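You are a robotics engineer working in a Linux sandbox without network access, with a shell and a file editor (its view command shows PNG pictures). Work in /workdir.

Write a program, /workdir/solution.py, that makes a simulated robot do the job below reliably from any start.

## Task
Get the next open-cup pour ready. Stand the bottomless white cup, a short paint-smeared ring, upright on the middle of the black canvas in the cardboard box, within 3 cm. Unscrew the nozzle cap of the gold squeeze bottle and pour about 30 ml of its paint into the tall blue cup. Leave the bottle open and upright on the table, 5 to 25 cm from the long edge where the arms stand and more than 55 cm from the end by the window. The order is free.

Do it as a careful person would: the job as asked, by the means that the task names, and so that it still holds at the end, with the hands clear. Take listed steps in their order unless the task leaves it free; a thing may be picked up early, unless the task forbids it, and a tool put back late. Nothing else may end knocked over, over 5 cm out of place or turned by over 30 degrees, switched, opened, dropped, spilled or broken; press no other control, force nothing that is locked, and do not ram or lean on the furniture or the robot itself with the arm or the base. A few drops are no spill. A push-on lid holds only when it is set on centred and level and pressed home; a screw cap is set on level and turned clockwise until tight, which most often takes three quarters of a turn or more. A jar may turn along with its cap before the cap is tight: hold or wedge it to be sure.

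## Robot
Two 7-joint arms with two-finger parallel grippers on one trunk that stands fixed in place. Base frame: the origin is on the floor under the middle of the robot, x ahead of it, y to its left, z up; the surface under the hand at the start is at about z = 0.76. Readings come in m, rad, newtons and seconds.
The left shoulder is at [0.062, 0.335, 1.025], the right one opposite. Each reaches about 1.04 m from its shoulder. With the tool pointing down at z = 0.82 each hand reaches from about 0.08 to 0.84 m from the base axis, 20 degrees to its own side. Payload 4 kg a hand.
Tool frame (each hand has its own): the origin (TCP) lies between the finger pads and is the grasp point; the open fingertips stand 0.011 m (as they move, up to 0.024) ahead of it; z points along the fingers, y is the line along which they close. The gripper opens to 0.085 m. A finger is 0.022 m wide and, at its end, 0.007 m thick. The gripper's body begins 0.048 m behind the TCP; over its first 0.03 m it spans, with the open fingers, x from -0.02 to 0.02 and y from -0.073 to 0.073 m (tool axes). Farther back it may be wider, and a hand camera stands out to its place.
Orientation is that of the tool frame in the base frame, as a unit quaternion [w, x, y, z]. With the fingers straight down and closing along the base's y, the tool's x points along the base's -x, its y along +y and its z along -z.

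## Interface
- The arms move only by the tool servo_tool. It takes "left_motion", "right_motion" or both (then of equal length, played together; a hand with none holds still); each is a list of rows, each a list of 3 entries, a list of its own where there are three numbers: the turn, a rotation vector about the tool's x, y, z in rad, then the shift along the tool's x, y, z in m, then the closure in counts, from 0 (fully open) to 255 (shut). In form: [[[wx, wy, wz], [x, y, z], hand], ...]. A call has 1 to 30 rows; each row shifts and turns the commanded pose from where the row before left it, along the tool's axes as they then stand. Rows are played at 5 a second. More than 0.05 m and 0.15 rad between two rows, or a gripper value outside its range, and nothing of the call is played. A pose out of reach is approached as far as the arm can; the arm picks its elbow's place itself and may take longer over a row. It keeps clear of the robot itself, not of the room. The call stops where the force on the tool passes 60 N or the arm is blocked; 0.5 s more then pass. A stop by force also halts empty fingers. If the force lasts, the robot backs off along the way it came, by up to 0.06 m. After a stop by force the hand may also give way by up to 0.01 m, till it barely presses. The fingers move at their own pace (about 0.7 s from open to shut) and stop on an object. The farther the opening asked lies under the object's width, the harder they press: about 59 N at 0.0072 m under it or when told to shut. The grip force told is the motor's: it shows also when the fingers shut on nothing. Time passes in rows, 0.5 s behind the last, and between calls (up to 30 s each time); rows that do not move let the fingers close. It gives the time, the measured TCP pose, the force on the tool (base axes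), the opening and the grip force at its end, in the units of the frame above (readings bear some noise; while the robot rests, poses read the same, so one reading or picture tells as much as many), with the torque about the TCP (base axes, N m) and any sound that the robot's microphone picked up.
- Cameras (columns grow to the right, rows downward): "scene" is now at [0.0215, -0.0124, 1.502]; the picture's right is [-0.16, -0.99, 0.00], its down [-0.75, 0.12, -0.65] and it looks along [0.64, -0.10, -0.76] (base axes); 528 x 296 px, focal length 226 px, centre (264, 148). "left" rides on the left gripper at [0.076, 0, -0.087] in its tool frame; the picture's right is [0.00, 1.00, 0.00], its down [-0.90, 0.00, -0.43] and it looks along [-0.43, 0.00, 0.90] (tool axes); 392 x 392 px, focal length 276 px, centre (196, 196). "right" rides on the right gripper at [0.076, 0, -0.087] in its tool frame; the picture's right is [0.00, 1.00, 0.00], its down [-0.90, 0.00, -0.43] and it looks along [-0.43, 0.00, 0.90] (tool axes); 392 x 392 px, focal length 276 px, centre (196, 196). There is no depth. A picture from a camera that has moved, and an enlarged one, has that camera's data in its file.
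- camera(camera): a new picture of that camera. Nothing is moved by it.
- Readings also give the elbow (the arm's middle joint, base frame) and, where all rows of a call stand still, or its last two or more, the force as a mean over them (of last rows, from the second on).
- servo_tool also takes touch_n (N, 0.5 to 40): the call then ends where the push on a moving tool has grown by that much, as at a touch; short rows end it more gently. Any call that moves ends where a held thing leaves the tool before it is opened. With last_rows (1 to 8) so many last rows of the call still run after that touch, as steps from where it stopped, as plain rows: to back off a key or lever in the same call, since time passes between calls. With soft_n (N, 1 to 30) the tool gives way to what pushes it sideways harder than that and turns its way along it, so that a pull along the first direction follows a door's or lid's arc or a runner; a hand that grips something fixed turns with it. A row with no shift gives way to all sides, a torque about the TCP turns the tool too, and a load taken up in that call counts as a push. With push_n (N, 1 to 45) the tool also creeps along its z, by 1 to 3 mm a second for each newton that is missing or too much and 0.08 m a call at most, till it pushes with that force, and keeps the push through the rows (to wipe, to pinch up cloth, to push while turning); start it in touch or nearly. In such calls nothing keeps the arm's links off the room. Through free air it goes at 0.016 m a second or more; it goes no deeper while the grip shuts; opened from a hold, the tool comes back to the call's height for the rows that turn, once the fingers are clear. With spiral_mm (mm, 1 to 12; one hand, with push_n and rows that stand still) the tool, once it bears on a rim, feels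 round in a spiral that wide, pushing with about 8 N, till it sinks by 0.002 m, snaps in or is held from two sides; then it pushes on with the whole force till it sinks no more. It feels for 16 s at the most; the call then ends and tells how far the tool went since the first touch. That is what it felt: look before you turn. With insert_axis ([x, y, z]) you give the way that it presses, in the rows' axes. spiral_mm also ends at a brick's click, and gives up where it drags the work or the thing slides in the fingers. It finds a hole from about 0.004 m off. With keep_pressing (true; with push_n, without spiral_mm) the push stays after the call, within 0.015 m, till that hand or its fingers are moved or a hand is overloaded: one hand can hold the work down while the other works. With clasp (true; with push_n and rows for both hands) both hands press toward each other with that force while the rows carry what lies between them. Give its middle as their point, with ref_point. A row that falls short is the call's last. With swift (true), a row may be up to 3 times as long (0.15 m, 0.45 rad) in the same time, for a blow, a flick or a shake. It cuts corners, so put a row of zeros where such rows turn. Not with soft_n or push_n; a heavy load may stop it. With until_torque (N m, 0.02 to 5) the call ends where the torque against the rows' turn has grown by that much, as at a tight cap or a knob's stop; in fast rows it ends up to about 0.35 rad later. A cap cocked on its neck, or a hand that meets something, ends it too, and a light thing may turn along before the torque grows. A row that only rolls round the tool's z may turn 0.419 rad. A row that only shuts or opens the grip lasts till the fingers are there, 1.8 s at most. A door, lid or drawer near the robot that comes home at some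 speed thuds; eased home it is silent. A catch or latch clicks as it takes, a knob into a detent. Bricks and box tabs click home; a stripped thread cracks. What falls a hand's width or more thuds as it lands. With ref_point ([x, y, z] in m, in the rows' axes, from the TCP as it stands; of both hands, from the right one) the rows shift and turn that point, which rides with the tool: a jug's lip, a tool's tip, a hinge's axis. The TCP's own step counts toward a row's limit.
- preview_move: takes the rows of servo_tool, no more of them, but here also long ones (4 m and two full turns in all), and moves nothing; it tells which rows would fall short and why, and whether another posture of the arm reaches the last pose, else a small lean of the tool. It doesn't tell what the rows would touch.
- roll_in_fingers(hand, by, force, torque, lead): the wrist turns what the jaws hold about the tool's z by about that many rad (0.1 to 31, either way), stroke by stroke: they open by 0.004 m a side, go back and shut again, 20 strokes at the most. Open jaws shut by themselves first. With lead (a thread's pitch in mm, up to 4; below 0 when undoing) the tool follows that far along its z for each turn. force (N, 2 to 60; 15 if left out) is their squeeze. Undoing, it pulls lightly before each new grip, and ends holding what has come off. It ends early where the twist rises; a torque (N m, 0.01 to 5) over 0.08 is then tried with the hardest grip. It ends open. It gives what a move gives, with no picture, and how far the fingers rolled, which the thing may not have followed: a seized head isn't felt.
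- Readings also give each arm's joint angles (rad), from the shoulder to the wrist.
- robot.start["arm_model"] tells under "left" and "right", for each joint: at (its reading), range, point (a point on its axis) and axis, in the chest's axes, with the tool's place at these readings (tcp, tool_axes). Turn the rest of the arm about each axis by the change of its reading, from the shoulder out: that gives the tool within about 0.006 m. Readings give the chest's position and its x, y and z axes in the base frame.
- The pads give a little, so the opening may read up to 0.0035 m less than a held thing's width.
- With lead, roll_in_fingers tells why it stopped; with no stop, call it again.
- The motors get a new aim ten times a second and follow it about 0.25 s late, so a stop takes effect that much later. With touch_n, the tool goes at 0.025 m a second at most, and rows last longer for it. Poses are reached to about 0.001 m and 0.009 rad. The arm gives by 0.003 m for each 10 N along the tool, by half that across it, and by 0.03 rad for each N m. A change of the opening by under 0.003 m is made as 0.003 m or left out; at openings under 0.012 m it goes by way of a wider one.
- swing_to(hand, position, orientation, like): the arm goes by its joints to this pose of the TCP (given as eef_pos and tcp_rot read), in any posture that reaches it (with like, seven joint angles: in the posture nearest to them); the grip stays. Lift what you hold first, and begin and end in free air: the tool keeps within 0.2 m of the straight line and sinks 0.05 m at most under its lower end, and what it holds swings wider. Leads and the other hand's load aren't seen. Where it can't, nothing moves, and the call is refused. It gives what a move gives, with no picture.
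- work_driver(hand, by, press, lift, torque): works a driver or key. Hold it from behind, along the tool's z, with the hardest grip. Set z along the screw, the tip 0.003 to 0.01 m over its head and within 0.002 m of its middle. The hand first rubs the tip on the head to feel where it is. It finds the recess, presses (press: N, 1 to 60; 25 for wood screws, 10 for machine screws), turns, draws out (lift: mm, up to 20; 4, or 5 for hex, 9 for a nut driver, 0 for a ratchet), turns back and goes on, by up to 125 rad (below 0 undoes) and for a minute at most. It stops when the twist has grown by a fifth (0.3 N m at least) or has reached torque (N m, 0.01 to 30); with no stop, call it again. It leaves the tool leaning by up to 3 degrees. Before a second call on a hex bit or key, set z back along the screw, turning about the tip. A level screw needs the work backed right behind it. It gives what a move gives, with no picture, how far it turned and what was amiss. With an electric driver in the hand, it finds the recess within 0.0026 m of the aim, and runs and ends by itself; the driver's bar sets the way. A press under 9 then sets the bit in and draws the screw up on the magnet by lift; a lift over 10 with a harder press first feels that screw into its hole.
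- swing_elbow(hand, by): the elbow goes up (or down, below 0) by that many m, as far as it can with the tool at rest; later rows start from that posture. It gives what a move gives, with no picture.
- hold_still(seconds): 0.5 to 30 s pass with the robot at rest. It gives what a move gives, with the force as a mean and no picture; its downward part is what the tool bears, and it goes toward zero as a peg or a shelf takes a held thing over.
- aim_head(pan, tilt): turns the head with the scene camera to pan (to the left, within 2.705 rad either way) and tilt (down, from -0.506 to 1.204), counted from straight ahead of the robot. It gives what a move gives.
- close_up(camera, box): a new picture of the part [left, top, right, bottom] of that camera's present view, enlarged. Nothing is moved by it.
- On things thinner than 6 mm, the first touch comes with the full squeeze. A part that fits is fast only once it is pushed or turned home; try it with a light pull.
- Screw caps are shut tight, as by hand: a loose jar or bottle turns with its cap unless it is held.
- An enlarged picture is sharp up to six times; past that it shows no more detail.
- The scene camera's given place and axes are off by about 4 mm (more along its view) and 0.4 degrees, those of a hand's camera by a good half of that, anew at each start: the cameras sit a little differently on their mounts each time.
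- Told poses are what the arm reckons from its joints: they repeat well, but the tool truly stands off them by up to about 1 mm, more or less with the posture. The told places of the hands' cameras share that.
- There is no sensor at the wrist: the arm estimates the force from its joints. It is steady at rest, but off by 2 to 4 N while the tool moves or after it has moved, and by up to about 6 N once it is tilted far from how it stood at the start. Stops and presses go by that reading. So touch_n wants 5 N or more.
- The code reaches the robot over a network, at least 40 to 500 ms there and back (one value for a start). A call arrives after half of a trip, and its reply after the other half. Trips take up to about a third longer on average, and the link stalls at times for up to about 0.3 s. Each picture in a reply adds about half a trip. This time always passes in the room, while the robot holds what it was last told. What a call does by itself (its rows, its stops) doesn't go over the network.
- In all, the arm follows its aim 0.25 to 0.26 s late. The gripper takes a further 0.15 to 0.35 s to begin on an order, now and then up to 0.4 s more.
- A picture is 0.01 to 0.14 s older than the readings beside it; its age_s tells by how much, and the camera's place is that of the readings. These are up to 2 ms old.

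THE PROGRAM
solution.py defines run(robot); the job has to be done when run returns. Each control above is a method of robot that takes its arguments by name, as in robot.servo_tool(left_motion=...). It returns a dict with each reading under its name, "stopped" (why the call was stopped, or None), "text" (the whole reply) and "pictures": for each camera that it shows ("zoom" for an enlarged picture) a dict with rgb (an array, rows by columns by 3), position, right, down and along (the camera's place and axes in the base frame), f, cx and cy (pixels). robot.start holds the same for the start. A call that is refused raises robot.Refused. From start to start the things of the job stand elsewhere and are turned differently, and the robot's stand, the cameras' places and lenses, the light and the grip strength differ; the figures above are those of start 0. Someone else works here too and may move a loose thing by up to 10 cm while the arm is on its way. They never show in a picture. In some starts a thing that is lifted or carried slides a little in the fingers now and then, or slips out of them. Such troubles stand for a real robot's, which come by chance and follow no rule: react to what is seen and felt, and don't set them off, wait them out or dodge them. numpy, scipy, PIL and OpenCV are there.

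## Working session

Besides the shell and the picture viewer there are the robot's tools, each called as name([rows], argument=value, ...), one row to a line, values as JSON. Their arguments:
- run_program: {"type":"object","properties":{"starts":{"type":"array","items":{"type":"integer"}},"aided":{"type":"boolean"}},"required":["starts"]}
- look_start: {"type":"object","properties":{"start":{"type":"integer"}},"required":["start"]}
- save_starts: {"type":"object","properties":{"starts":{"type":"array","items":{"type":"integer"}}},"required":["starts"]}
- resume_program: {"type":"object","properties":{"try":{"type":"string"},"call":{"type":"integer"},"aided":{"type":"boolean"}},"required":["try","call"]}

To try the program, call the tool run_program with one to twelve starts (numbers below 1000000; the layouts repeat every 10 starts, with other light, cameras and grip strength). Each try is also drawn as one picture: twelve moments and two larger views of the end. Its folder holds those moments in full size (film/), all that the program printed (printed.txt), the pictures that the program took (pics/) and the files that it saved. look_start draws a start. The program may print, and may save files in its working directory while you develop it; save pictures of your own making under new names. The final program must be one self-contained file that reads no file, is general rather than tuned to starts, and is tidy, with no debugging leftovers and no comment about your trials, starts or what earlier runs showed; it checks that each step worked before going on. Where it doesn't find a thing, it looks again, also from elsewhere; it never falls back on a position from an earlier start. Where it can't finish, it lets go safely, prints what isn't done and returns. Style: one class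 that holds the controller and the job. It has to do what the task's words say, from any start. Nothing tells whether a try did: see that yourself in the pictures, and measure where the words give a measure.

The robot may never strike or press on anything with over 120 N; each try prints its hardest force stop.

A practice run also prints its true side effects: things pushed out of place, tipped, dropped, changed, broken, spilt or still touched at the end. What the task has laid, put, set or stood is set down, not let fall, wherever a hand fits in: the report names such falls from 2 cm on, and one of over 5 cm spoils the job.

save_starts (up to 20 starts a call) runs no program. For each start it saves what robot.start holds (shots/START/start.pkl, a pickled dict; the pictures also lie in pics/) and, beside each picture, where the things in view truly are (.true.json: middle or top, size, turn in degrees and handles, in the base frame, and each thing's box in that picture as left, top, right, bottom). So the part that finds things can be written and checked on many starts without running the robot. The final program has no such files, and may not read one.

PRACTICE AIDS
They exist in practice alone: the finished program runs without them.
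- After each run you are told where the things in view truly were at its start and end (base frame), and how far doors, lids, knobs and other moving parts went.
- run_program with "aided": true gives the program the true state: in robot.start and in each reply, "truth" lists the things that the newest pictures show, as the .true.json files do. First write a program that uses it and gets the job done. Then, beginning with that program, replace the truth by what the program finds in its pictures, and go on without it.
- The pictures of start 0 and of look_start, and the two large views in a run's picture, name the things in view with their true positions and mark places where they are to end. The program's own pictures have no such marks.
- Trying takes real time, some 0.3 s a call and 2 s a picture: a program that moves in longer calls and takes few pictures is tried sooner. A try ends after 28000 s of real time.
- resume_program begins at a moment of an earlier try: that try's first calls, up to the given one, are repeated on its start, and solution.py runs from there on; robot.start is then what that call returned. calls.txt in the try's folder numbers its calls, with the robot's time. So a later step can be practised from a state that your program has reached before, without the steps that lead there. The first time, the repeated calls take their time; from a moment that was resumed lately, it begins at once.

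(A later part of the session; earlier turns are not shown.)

```bash
cd /workdir/dev; ls; wc -l main.py; cat final.sh; cat build.sh; cat wrap.py | head -120
```

```text
base.py
build.sh
e
ed.py
final.sh
fl.sh
flowfit.py
kin.py
lg.sh
ls.py
main.py
main_v1.py
main_v2.py
main_v3.py
main_v4.py
main_v5.py
main_v6.py
main_v7.py
main_v8.py
mont.py
ov.py
see.py
show.py
solution_v7_ok.py
t1.py
t10.py
t11.py
t12.py
t13.py
t14.py
t15.py
t16.py
t17.py
t18.py
t19.py
t2.py
t20.py
t21.py
t22.py
t23.py
t3.py
t4.py
t5.py
t6.py
t7.py
t8.py
t9.py
vis0.py
wrap.py
1272 main.py
#!/bin/bash
cd /workdir/dev; grep -v '# DEV' main.py > ../solution.py
python - <<'P'
import ast,re
src=open('/workdir/solution.py').read(); t=ast.parse(src)
names=[n.id for n in ast.walk(t) if isinstance(n,ast.Name) and isinstance(n.ctx,ast.Load)]
attrs=[n.attr for n in ast.walk(t) if isinstance(n,ast.Attribute) and isinstance(n.ctx,ast.Load)]
for n in t.body:
    if isinstance(n,ast.Assign):
        for m in ast.walk(n):
            if isinstance(m,ast.Name) and isinstance(m.ctx,ast.Store) and m.id not in names: print('unused const',m.id)
    if isinstance(n,(ast.Import,ast.ImportFrom)):
        for a in n.names:
            if (a.asname or a.name) not in names: print('unused import',a.name)
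for f in ast.walk(t):
    if isinstance(f,ast.FunctionDef):
        st={m.id for m in ast.walk(f) if isinstance(m,ast.Name) and isinstance(m.ctx,ast.Store)}|{a.arg for a in f.args.args}
        ld={m.id for m in ast.walk(f) if isinstance(m,ast.Name) and isinstance(m.ctx,ast.Load)}
        u=st-ld-{'_','self'}
        if u: print('unused in',f.name,u)
        if f.name not in attrs+names and f.name not in('__init__','run'): print('unused method',f.name)
stored={n.attr for n in ast.walk(t) if isinstance(n,ast.Attribute) and isinstance(n.ctx,ast.Store)}
print('unread attrs',stored-set(attrs))
for i,l in enumerate(src.split('\n'),1):
    if len(l)>120: print('long',i,len(l))
    if re.search(r'say\(|last_share|truth|pickle|open\(',l): print('LEFTOVER',i,l)
print(len(src.split('\n')),'lines')
P
#!/bin/bash
cd /workdir/dev; (cat main.py wrap.py; echo "MODE = '$1'") > ../solution.py; python -c "import ast;ast.parse(open('../solution.py').read())"


import pickle, traceback, time
np.set_printoptions(precision=4, suppress=True, linewidth=220)
NAMES = {'ring': 'bottomless plastic cup', 'cup': 'blue rinsing cup', 'bottle': 'gold paint bottle', 'cap': 'gold paint bottle nozzle cap', 'canvas': 'wet black canvas'}


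class Dev(PourSetup):
    n = 0
    forced = []
    truth = {}
    log = None

    def say(self, *a):
        if self.log is None: Dev.log = open('log.txt', 'w')
        print(*a, file=self.log, flush=True)

    def call(self, control, **k):
        who = [f.name for f in traceback.extract_stack()[:-1] if f.name not in ('call', 'run', 'play', '<module>', 'attempt', '_run_code', '_run_module_as_main')][-3:]
        self.n += 1
        try:
            r = super().call(control, **k)
        except RuntimeError as e:
            self.say(self.n, who, 'REFUSED', e); raise
        self.rel = ''
        for t in r.get('truth') or []:
            old = self.truth.get(t['name'])
            if t['name'] == NAMES['ring'] and self.held['left'] and self.held['left'][0] == 'ring':
                p, ax = self.pose('left'); rel = 1000 * ax.T @ (np.array(t['centre']) - p); self.rel = 'REL %.0f %.0f %.0f' % tuple(rel)
            elif old and t['name'] in NAMES.values() and (np.linalg.norm(np.subtract(old['centre'], t['centre'])) > 0.003 or abs(old['tilt'] - t['tilt']) > 2):
                self.say('      MOVED', t['name'], old['centre'], '->', t['centre'], 'tilt', t['tilt'])
            self.truth[t['name']] = t
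        hand = k.get('hand') or ('left' if 'left_motion' in k else 'right' if 'right_motion' in k else None)
        head = f"{self.n} {self.state['clock']} {'>'.join(who)} {control}"
        if hand:
            s = self.state
            self.say(head, hand, s[hand + '_eef_pos'], 'q', np.round(s[hand + '_joint angles'], 2), 'el', s[hand + '_elbow'][2], 'F', s[hand + '_force'], 'op', s[hand + '_opening'], s[hand + '_grip_force'], self.rel, (r['stopped'] or '')[:150], r['text'][-110:].replace('\n', '|') if control == 'roll_in_fingers' else '')
        else:
            self.say(head, k)
        for line in r.get('text', '').split('\n'):
            if 'thud' in line or 'sound' in line or 'heard' in line: self.say('      SOUND', line[:200])
        for c, p in r.get('pictures', {}).items():
            p = dict(p); p['rgb'] = cv2.imencode('.png', p['rgb'][:, :, ::-1])[1]
            pickle.dump({'pic': p, 'who': who, 'cam': k.get('camera'), 'zoom': c == 'zoom', 's': {a: b for a, b in self.state.items() if a not in ('pictures', 'text')}, 'truth': dict(self.truth), 'places': dict(self.places)}, open(f'p{self.n:03d}.pkl', 'wb'))
        return r

    def true(self, thing):
        t = self.truth.get(NAMES[thing]); return None if t is None else np.array(t['centre'])

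    def spot(self, picture, thing, grid, *a, **k):
        xy = super().spot(picture, thing, grid, *a, **k); t = self.true(thing)
        self.say('    spot', thing, xy, getattr(self, 'last_share', ''), 'err', None if xy is None or t is None else (xy - t[:2]) * 1000, 'true', t)
        return xy

    def approach(self, hand, thing, h):
        if MODE == 'wall' and thing not in self.forced:
            self.forced.append(thing); self.survey(thing); self.glance('cup', 'bottle'); self.fetch(hand, thing, h)
        c = super().approach(hand, thing, h); self.say('    approach', thing, c); return c

    def pick(self, hand, thing, axes):
        self.say('    pick', hand, thing, 'z', axes[:, 2], 'x', axes[:, 0], 'room', self.room_down(hand, thing, self.places[thing], axes)); super().pick(hand, thing, axes)

    def shove(self, hand, thing, depth, dy=0):
        xy = self.survey(thing); to = self.on_table(depth, xy[1] + dy)
        opts = [(min(self.room_down(hand, thing, p, self.axes(h, pt)) for p in (xy, to)), 0.003 * abs(self.posture(hand, self.way_down(thing, xy, self.axes(h, pt))[3])[0][6]), self.axes(h, pt)) for h in range(0, 360, 10) for pt in (95, 103, 111)]
        if not self.ranked(opts): print('no shove', thing); return
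        axes = self.ranked(opts, 0.02)[0]
        self.pick(hand, thing, axes)
        way = self.way_down(thing, to, axes)
        self.move(hand, way[5], way[4], step=0.025); self.set_down(hand, way[3]); self.release(hand, FROM_ABOVE[thing][2]); self.move(hand, way[2], step=0.015); self.park(hand)

    def plan_pour(self):
        c = super().plan_pour(); self.say('    pour plan', c and c[:3]); return c

    def check_seat(self):
        try: super().check_seat()
        finally: self.say('    seat', np.array(self.last_share), self.capped)

    def find_table(self, p):
        r = super().find_table(p); self.say('    table', r, round(self.edge or 0, 3), self.edge_slope and round(self.edge_slope, 3), np.array(self.edge_span), self.wall); return r

    def find_canvas(self, p, g, reach):
        xy = super().find_canvas(p, g, reach); t = self.true('canvas')
        self.say('    canvas', xy, np.array(self.last_share), 'err', None if xy is None or t is None else (xy - t[:2]) * 1000); return xy

    drop_at = None

    def spot_fallen(self, picture, grid):
        s, xy, att = super().spot_fallen(picture, grid); t = self.truth.get(NAMES['ring'])
        other = max([f[0] for f in self.found if f[2][1] != att[1] or (att[1] == 8 and abs((f[2][0] - att[0] + 180) % 360 - 180) > 90)])
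        self.say('    fallen %.2f' % s, att, 'next %.2f' % other, 'err', np.round(1000 * (xy - t['centre'][:2])), 'tilt', t['tilt']); return s, xy, att

    def turn_ring(self, xy, heading, rest):
        print('turn', rest, 'depth %.3f y %.2f' % (self.depth(xy), xy[1]), heading); super().turn_ring(xy, heading, rest)

    def play(self, hand, poses, step=0.035, turn=0.12, **options):
        # practice only: lets the ring go where its way first passes a chosen depth
        if self.drop_at is not None and hand == 'left' and self.held['left'] and self.held['left'][0] == 'ring' and self.pose('left')[0][2] > 0.9:
            way, now = [], self.pose(hand)
            for goal in poses:
                way += self.between(now, goal, 0.01, turn); now = goal
            for k, p in enumerate(way):
                if self.depth(p[0]) > self.drop_at:
                    self.drop_at = None
                    super().play(hand, way[:k + 1][::-1][::3][::-1], step, turn)
                    self.say('DROP at', self.pose('left')[0], 'depth', self.depth(self.pose('left')[0]))
                    self.grip('left', 0.075); self.call('hold_still', seconds=2)
                    return 'dropped'
        return super().play(hand, poses, step, turn, **options)

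    def dump(self):
        xy = self.survey('cup'); self.places.pop('ring', None)
        hand, h = max(((hand, SIDE[hand] * -h) for hand in SIDE for h in range(10, 160, 5)), key=lambda o: self.room(o[0], self.filled(self.way_to_bottle(xy, o[1])), OPEN, skip=['cup']))
        aloft, far = self.way_to_bottle(xy, h)[:2]
        self.grip(hand, OPEN)
        self.swing(hand, (self.lifted(aloft[0][:2], 1.1), aloft[1]))
        self.play(hand, [aloft, self.beside(xy, h, 0.13, -0.02)])
        xy = self.true('cup')[:2]
        self.play(hand, [self.beside(xy, h, 0.08, -0.02), self.beside(xy, h, 0, -0.02)], step=0.015)
        self.grip(hand, 0.069)
```

```bash
cd /workdir/dev; sed -n 1,420p main.py
```

```text
"""Prepares an open-cup pour: ring on the canvas, 30 ml of gold paint in the blue cup."""
import math
from contextlib import suppress

import cv2
import numpy as np
from scipy.ndimage import gaussian_filter, gaussian_filter1d, map_coordinates, maximum_filter, median_filter
from scipy.optimize import least_squares
from scipy.spatial.transform import Rotation

UP = np.array([0.0, 0.0, 1.0])

# The things, in m. A profile lists (height, radius) from the foot up.
TABLE, SLAB = 0.76, 0.03
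CANVAS_TOP, CANVAS_SIDE, CANVAS_DEPTH, SPINNER = 0.849, 0.296, 0.044, 0.2
BOX_FLOOR, BOX_TOP, BOX_LEAN, BOX_WIDTH = 0.767, 1.0, 0.11, 0.7
RING = ((0.0, 0.0329), (0.039, 0.0288))
CUP = ((0.0, 0.0305), (0.11, 0.0446))
CUP_INSIDE = ((0.001, 0.0295), (0.11, 0.0435))
BOTTLE = ((0.002, 0.0255), (0.117, 0.026), (0.138, 0.017))
BULK = {"ring": (0.034, 0.04), "cup": (0.045, 0.11), "bottle": (0.027, 0.192), "cap": (0.019, 0.047),
        "stray thing": (0.04, 0.05)}
RING_WIDTH, BOTTLE_WIDTH, CAP_WIDTH = 0.061, 0.0515, 0.037
CAP_FOOT, MOUTH, NECK = 0.145, 0.158, 0.0155

# How the ring can come to rest: the downward pitch of its axis from foot to top, and the height of its middle.
UPRIGHT, LYING, INVERTED = -90, 8, 90
RING_MIDDLE = {UPRIGHT: 0.0195, LYING: 0.0295, INVERTED: 0.0195}
TURNING_PITCH = 123  # of a hand that is to give it a quarter turn

# Height of the TCP over a thing's foot when it is gripped, and the opening with which the fingers come to it.
RING_GRIP, BOTTLE_GRIP, CAP_GRIP = 0.0265, 0.075, 0.0235
OPEN, AROUND_BOTTLE, AROUND_CAP = 0.0852, 0.075, 0.06
FROM_ABOVE = {"ring": (RING_GRIP, RING_WIDTH, OPEN), "cap": (CAP_GRIP, CAP_WIDTH, AROUND_CAP),
              "bottle": (CAP_FOOT + CAP_GRIP, CAP_WIDTH, AROUND_CAP)}
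AHEAD = 0.0067  # slanting fingers meet a thing's axis this far beyond the TCP
MOST_SLIDE = 0.012

# The pour: amounts in ml, the flow in ml a second, tilts in degrees. A puddle lists (share of the cup's floor, amount).
DOSE, ENOUGH, STREAM, FLOW = 30.0, 28.7, 23.0, 2.0
PUDDLE = ((0.0, 0.0), (0.7, 8.0), (0.85, 11.5), (1.0, 16.0))
MENISCUS = 0.0011
WATCH = (0.115, 0.39)  # how far beside the cup's foot and over it the watching camera stands
DRY_TILT, REST_TILT, FULL_TILT = 50, 60, 120

# The robot.
SIDE = {"left": 1, "right": -1}
SHOULDER = {"left": np.array([0.06, 0.332, 1.025]), "right": np.array([0.06, -0.332, 1.025])}
UPPER_ARM, FOREARM, HAND = 0.421, 0.314, 0.309
JOINT_LIMITS = np.array([3.05, 2.2, 3.05, 2.53, 3.05, 2.04, 3.05])
CAMERA = np.array([0.076, 0.0, -0.087])
ALOFT = 1.12
SLANT = 12  # degrees by which the hand is turned from its arm at the canvas, so that the wrist need not flip
POSTS = (((0.0, 0.0), 0.06, 1.6), ((0.06, 0.33), 0.055, 1.08), ((0.06, -0.33), 0.055, 1.08))


class PourSetup:
    """The controller and the job. A pose is (position, axes); a failed step raises RuntimeError."""

    def __init__(self, robot):
        self.robot = robot
        self.state = robot.start
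        self.closure = {"left": 0, "right": 0}
        self.held = {"left": None, "right": None}
        self.parked = {"left": False, "right": False}
        self.places, self.lost = {}, set()
        self.views, self.head_error = {}, np.zeros(3)
        self.edge = self.edge_slope = self.edge_span = self.wall = self.canvas = self.pitch = None
        self.slant, self.ring_in_box = SLANT, False
        self.slide, self.mouth, self.capped = 0.0, np.array([MOUTH - BOTTLE_GRIP, 0, 0]), True
        self.empty = None
        self.poured, self.tilt = 0.0, REST_TILT

    # ---------------------------------------------------------------- moving

    def call(self, control, **arguments):
        try:
            reply = getattr(self.robot, control)(**arguments)
        except self.robot.Refused as refusal:
            raise RuntimeError(f"{control} was refused: {refusal}") from refusal
        if reply.get("left_eef_pos") is not None:
            self.state = reply
        return reply

    def pose(self, hand):
        w, x, y, z = self.state[hand + "_tcp_rot"]
        return np.array(self.state[hand + "_eef_pos"]), Rotation.from_quat([x, y, z, w]).as_matrix()

    @staticmethod
    def axes(heading, pitch=0.0, roll=0.0):
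        """Tool axes for fingers that point along a heading and pitch down, camera on top (degrees)."""
        level = np.array([[0, 0, 1], [0, -1, 0], [1, 0, 0]])
        return (Rotation.from_euler("ZY", [heading, pitch], degrees=True).as_matrix() @ level
                @ Rotation.from_euler("z", roll, degrees=True).as_matrix())

    @staticmethod
    def between(start, end, step, turn):
        """Evenly spaced poses that lead from one pose to another."""
        twist = Rotation.from_matrix(start[1].T @ end[1]).as_rotvec()
        count = max(1, math.ceil(np.linalg.norm(end[0] - start[0]) / step), math.ceil(np.linalg.norm(twist) / turn))
        return [(start[0] + (end[0] - start[0]) * k / count,
                 start[1] @ Rotation.from_rotvec(twist * k / count).as_matrix()) for k in range(1, count + 1)]

    def filled(self, poses):
        """The poses of a way, with more between those that lie far apart."""
        return poses[:1] + [pose for pair in zip(poses, poses[1:]) for pose in self.between(*pair, 0.08, 0.5)]

    def play(self, hand, poses, step=0.035, turn=0.12, **options):
        """Moves through the poses; returns why the move was stopped, or None."""
        rows, now = [], self.pose(hand)
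        for goal in poses:
            for position, axes in self.between(now, goal, step, turn):
                twist = Rotation.from_matrix(now[1].T @ axes).as_rotvec()
                rows.append([twist.tolist(), (now[1].T @ (position - now[0])).tolist(), self.closure[hand]])
                now = position, axes
        self.parked[hand] = False
        for first in range(0, len(rows), 30):
            stopped = self.call("servo_tool", **{hand + "_motion": rows[first:first + 30]}, **options)["stopped"]
            if stopped:
                return stopped
        return None

    def move(self, hand, *poses, step=0.035, turn=0.12):
        """Moves through the poses and checks that the hand has arrived with what it holds."""
        stopped = self.play(hand, poses, step, turn)
        self.check_hold(hand)
        if self.miss(hand, poses[-1]) > 0.005 and not stopped:
            self.raise_elbow(hand, 0.0)
            stopped = self.play(hand, poses[-1:], step, turn)
        if self.miss(hand, poses[-1]) > 0.008:
            raise RuntimeError(f"the {hand} hand did not get where it should ({stopped or 'it fell short'})")

    def miss(self, hand, goal):
        position, axes = self.pose(hand)
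        return max(np.linalg.norm(position - goal[0]), 0.15 * Rotation.from_matrix(axes.T @ goal[1]).magnitude())

    def raised(self, hand, height):
        position, axes = self.pose(hand)
        return np.r_[position[:2], max(height, position[2])], axes

    def swing(self, hand, goal, joints=None, halvings=2):
        """Goes to a pose by the joints, into the posture with the elbow up; in two halves if no way is found."""
        if joints is None:
            joints = np.clip(self.posture(hand, goal)[0], -JOINT_LIMITS, JOINT_LIMITS)
        x, y, z, w = Rotation.from_matrix(goal[1]).as_quat().tolist()
        self.parked[hand] = False
        with suppress(RuntimeError):
            self.call("swing_to", hand=hand, position=goal[0].tolist(), orientation=[w, x, y, z], like=joints.tolist())
        self.check_hold(hand)
        if self.miss(hand, goal) > 0.01:
            if not halvings:
                raise RuntimeError(f"the {hand} arm did not finish its swing")
            midway = (joints + self.state[hand + "_joint angles"]) / 2
            position, axes = self.pose_at(hand, midway)
            self.swing(hand, (self.lifted(position[:2], max(position[2], ALOFT)), axes), midway, halvings - 1)
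            self.swing(hand, goal, joints, halvings - 1)

    def raise_elbow(self, hand, slack=0.03):
        sag = self.posture(hand, self.pose(hand))[1][2] - self.state[hand + "_elbow"][2]
        if sag > slack + 0.005:
            self.call("swing_elbow", hand=hand, by=float(sag))

    def grip(self, hand, opening):
        """Drives the fingers to an opening and returns the one at which they come to rest."""
        self.closure[hand] = int(np.clip(round((OPEN - opening) / OPEN * 255), 0, 255))
        reached = math.inf
        for _ in range(4):
            self.call("servo_tool", **{hand + "_motion": [[[0, 0, 0], [0, 0, 0], self.closure[hand]]]})
            before, reached = reached, self.state[hand + "_opening"]
            arrived = abs(reached - opening) < 0.001 and self.state[hand + "_grip_force"] < 0.6
            if arrived or abs(reached - before) < 0.001:
                break
        return reached

    def take(self, hand, thing, width, squeeze):
        """Shuts the fingers on a thing of this width and checks that they press on it."""
        wide = self.state[hand + "_opening"]
        opening = self.grip(hand, width - squeeze)
        if not width - squeeze < opening < width + 0.006 or self.state[hand + "_grip_force"] < 2:
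            self.grip(hand, wide)
            raise RuntimeError(f"the fingers missed the {thing}")
        self.held[hand] = thing, opening
        self.places.pop(thing, None)

    def check_hold(self, hand):
        if self.held[hand]:
            thing, opening = self.held[hand]
            if self.state[hand + "_opening"] < opening - 0.006 or self.state[hand + "_grip_force"] < 0.6:
                self.held[hand] = None
                self.lost.add(thing)
                raise RuntimeError(f"the {thing} slipped out of the fingers")

    def set_down(self, hand, goal, slack=0.02):
        """Feels its way down to the pose until what the hand holds stands, which may be `slack` sooner."""
        position, axes = goal
        if self.pose(hand)[0][2] > position[2] + slack + 0.025:
            self.move(hand, (position + (slack + 0.015) * UP, axes), step=0.02)
        before = math.inf
        for _ in range(4):
            self.play(hand, [(position - 0.006 * UP, axes)], step=0.004, touch_n=6)
            self.check_hold(hand)
            height = self.pose(hand)[0][2] - position[2]
            if height < 0.003 or (height < slack and before - height < 0.003):
                return
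            before = height
        self.places["stray thing"] = position[:2]
        self.move(hand, self.raised(hand, position[2] + height + 0.02), step=0.01)
        raise RuntimeError(f"the {self.held[hand][0]} did not come to stand")

    def release(self, hand, opening):
        thing, self.held[hand] = self.held[hand][0], None
        self.places[thing] = self.pose(hand)[0][:2]
        self.grip(hand, opening)

    def lift_clear(self, hand):
        """Lifts a hand above everything, drawing it in where the arm is stretched."""
        high, axes = self.raised(hand, ALOFT)
        wrist = high - HAND * axes[:, 2] - SHOULDER[hand]
        spare = math.sqrt(max(0.69 ** 2 - wrist[2] ** 2, 0.0)) / np.linalg.norm(wrist[:2])
        high[:2] -= wrist[:2] * max(0.0, 1 - spare)
        if self.miss(hand, (high, axes)) > 0.005:
            self.move(hand, (high, axes))

    def park(self, hand):
        """Takes an empty hand to its own side, out of the head camera's way."""
        if self.parked[hand] or self.held[hand]:
            return
        if self.state[hand + "_opening"] < AROUND_CAP - 0.003:
            self.grip(hand, AROUND_BOTTLE)
        self.lift_clear(hand)
        if hand == "left":
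            self.swing(hand, (np.array([0.38, 0.46, 1.15]), self.axes(-70, 35)))
        else:
            self.swing(hand, (np.array([0.42, -0.48, 1.15]), self.axes(70)))
        self.parked[hand] = True

    # -------------------------------------------------------------- planning

    @staticmethod
    def posture(hand, pose):
        """Joint angles and elbow for a pose with the elbow up, and how far the wrist is from the shoulder."""
        position, axes = pose
        arm = position - HAND * axes[:, 2] - SHOULDER[hand]
        reach = np.linalg.norm(arm)
        span = np.clip(reach, 0.15, UPPER_ARM + FOREARM - 1e-4)
        swivel = math.atan2(arm[1], arm[0])
        bend = math.acos((span ** 2 - UPPER_ARM ** 2 - FOREARM ** 2) / (2 * UPPER_ARM * FOREARM))
        lift = math.acos(arm[2] / reach) - math.atan2(FOREARM * math.sin(bend), UPPER_ARM + FOREARM * math.cos(bend))
        wrist = Rotation.from_euler("ZY", [swivel, lift + bend]).as_matrix().T @ axes @ np.diag([-1, -1, 1])
        flex = math.acos(np.clip(wrist[2, 2], -1, 1))
        rolls = np.array([math.atan2(wrist[1, 2], wrist[0, 2]), math.atan2(wrist[2, 1], -wrist[2, 0])])
        if axes[2, 2] > -0.83 and (hand == "right" or abs(rolls[1]) > math.pi / 2):
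            flex, rolls = -flex, rolls - np.copysign(math.pi, rolls)
        joints = np.array([-SIDE[hand] * swivel, lift, 0, bend, SIDE[hand] * rolls[0], flex, SIDE[hand] * rolls[1]])
        elbow = SHOULDER[hand] + Rotation.from_euler("ZY", [swivel, lift]).apply(UPPER_ARM * UP)
        return joints, elbow, reach

    def pose_at(self, hand, joints):
        """The pose that joint angles give."""
        model = self.robot.start["arm_model"][hand]
        position, axes = np.array(model["tcp"]), np.array(model["tool_axes"]).T
        for angle, at, point, axis in list(zip(joints, model["at"], model["point"], model["axis"]))[::-1]:
            turn = Rotation.from_rotvec((angle - at) * np.array(axis)).as_matrix()
            position, axes = point + turn @ (position - point), turn @ axes
        return position + self.state["chest position"], axes

    def body(self, hand, pose, opening=OPEN):
        """Spheres (x, y, z, radius) that cover the hand, the forearm and, at its width, the bottle."""
        half = opening / 2
        parts = [(0, 0, -0.085, 0.04), (0, 0, -0.13, 0.04), (0, 0, -0.19, 0.046), (0, 0, -0.25, 0.047),
                 (*CAMERA, 0.022)]
        for sign in (1, -1):
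            parts += [(0, sign * (half + 0.004), 0.006, 0.013), (0, sign * (half + 0.011), -0.022, 0.014),
                      (0, sign * (half + 0.014), -0.055, 0.02), (0.065, sign * 0.025, -0.155, 0.028)]
        if opening == BOTTLE_WIDTH:
            parts += [(-0.058, 0, 0, 0.03), (-0.02, 0, 0, 0.027), (0.03, 0, 0, 0.027), (0.07, 0, 0, 0.02)]
        parts = np.array(parts, float)
        parts[:, :3] = pose[0] + parts[:, :3] @ pose[1].T
        forearm = np.linspace(pose[0] - HAND * pose[1][:, 2], self.posture(hand, pose)[1], 5)
        return np.vstack([parts, np.column_stack([forearm, np.full(5, 0.05)])])

    def depth(self, points):
        """Distance from the table's front edge."""
        points = np.asarray(points)
        return (points[..., 0] - self.edge - self.edge_slope * points[..., 1]) / math.hypot(1, self.edge_slope)

    def on_table(self, depth, y):
        return np.stack(np.broadcast_arrays(self.edge + self.edge_slope * y + depth, y), -1)

    def floor(self, points):
        """The height of the table, or of the box's floor."""
        return np.where(self.depth(points) > self.wall, BOX_FLOOR, TABLE)

    def stands(self):
        """Places on the table where a thing may be stood: along the front edge, well away from both ends."""
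        ys = np.arange(max(self.edge_span[0] + 0.6, -0.5), self.edge_span[1] - 0.1, 0.03)
        return [self.on_table(depth, y) for depth in (0.09, 0.12, 0.15, 0.18, 0.21) for y in ys]

    def room(self, hand, poses, opening=OPEN, skip=(), other=None, in_box=False):
        """The least margin, in m, that the poses leave to obstacles and to the arm's limits."""
        margin = 1.0
        for pose in poses:
            joints, _, reach = self.posture(hand, pose)
            slack = JOINT_LIMITS - np.abs(joints)
            slack[5] += 0.25  # the elbow swings out to spare the wrist
            margin = min(margin, 0.25 * slack.min(), 1.5 * (0.728 - reach))
            if margin < 0:
                return margin
        spheres = np.vstack([self.body(hand, pose, opening) for pose in poses])
        centres, radii = spheres[:, :3], spheres[:, 3]
        posts = [(xy, BULK[name][0], TABLE + BULK[name][1]) for name, xy in self.places.items() if name not in skip]
        gaps = [(np.linalg.norm(centres[:, :2] - xy, axis=1) - radius, top) for xy, radius, top in [*posts, *POSTS]]
        before = self.wall - BOX_LEAN * (centres[:, 2].clip(TABLE, BOX_TOP) - TABLE) - self.depth(centres)
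        gaps.append((-before - 0.005 if in_box else before, BOX_TOP))
        if in_box:
            gaps.append((BOX_WIDTH / 2 - np.abs(centres[:, 1] - self.canvas[1]), BOX_TOP))
            gaps.append((np.linalg.norm(centres[:, :2] - self.canvas, axis=1) - SPINNER, CANVAS_TOP))
        for aside, top in gaps:
            margin = min(margin, (np.hypot(aside.clip(0), (centres[:, 2] - top).clip(0)) - radii).min())
        if other is not None:
            apart = np.linalg.norm(centres[:, None] - other[:, :3], axis=2) - radii[:, None] - other[:, 3]
            margin = min(margin, apart.min())
        return margin

    @staticmethod
    def ranked(options, enough=0.04):
        """The choices of (margin, cost, choice) that have room, best first: margin counts up to a comfortable one."""
        options = [option for option in options if option[0] > 0.003]
        return [option[2] for option in sorted(options, key=lambda option: option[1] - min(option[0], enough))]

    # ---------------------------------------------------------------- seeing

    def picture(self, control, camera, **arguments):
        picture = self.call(control, camera=camera, **arguments)["pictures"]["zoom" if arguments else camera]
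        return {**picture, "position": picture["position"] - self.head_error * (camera == "scene")}

    def look(self, camera):
        self.views[camera] = self.picture("camera", camera)
        return self.views[camera]

    def zoom(self, camera, points):
        """A new, enlarged picture of the part of a camera's last view that holds the points."""
        size = np.array(self.views[camera]["rgb"].shape[1::-1])
        pixels = self.project(self.views[camera], points)
        low, high = pixels.min(0), pixels.max(0)
        extent = size * np.clip(((high - low) / size).max(), 1 / 6, 1)
        corner = np.clip((low + high - extent) / 2, 0, size - extent)
        return self.picture("close_up", camera, box=[int(value) for value in (*corner, *(corner + extent))])

    def trim_head(self, error):
        """Takes out the error by which the head camera misplaced a thing that a hand has then found."""
        if np.linalg.norm(error) < 0.025:
            self.head_error[:2] += error
            self.edge -= error[0]
            self.places["cup"] = self.places["cup"] - error

    @staticmethod
    def project(picture, points):
        rays = np.asarray(points) - picture["position"]
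        scale = picture["f"] / np.maximum(rays @ picture["along"], 0.01)
        return np.stack([picture["cx"] + scale * (rays @ picture["right"]),
                         picture["cy"] + scale * (rays @ picture["down"])], -1)

    @staticmethod
    def sample(image, pixels):
        return map_coordinates(image, [pixels[..., 1] - 0.5, pixels[..., 0] - 0.5], order=1, cval=np.nan)

    @staticmethod
    def blueness(picture):
        rgb = cv2.GaussianBlur(picture["rgb"].astype(np.float32), (0, 0), 0.7)
        return (rgb[..., 2] - rgb[..., 0]) / (rgb[..., 2] + rgb[..., 0] + 30)

    @staticmethod
    def brightness(picture, channel):
        return np.log(cv2.GaussianBlur(picture["rgb"][..., channel].astype(np.float32), (0, 0), 0.7) + 20)

    @staticmethod
    def lifted(xy, z):
        xy = np.asarray(xy, float)
        return np.concatenate([xy, np.full(xy.shape[:-1] + (1,), z)], -1)

    def circle(self, xy, z, radius, count=48):
        angles = np.linspace(0, 2 * np.pi, count, endpoint=False)
        return self.lifted(np.asarray(xy)[:2] + radius * np.column_stack([np.cos(angles), np.sin(angles)]), z)

    def solid(self, xy, profile, foot=TABLE):
        return np.vstack([self.circle(xy, foot + height, radius) for height, radius in profile])

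    def outline(self, picture, points):
        pixels = self.project(picture, points)
        return pixels[cv2.convexHull(pixels.astype(np.float32), returnPoints=False)[:, 0]]

    @staticmethod
    def outside(polygons, pixels):
        """How far pixels lie outside the overlap of convex polygons, and the outward normals there."""
        corners = np.vstack(polygons)
        sides = np.vstack([np.roll(polygon, -1, 0) - polygon for polygon in polygons])
        normals = sides[:, ::-1] * [1, -1] / (np.linalg.norm(sides, axis=1, keepdims=True) + 1e-9)
        distances = pixels @ normals.T - (corners * normals).sum(1)
        return distances.max(1), normals[distances.argmax(1)]

    def border(self, polygons, count=80):
        """Points along the border of the overlap of convex polygons, with their outward normals."""
        points = []
        for polygon in polygons:
            loop = np.vstack([polygon, polygon[:1]])
            run = np.r_[0, np.cumsum(np.linalg.norm(np.diff(loop, axis=0), axis=1))]
            stations = (np.arange(count) + 0.5) * run[-1] / count
            points.append(np.column_stack([np.interp(stations, run, loop[:, k]) for k in (0, 1)]))
        points = np.vstack(points)
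        distances, normals = self.outside(polygons, points)
        return points[distances < 0.05], normals[distances < 0.05]

    def fit(self, image, model, guess, reach, contrast, hidden=None):
        """Fits a model's outline to where the image falls off outward, searching `reach` pixels to each side.

        Returns the model's values and the share of the visible outline that lies on such an edge.
        """
        values, share = np.array(guess, float), 0.0
        for span in np.maximum(3.0, reach / np.array([1, 2, 3])):
```

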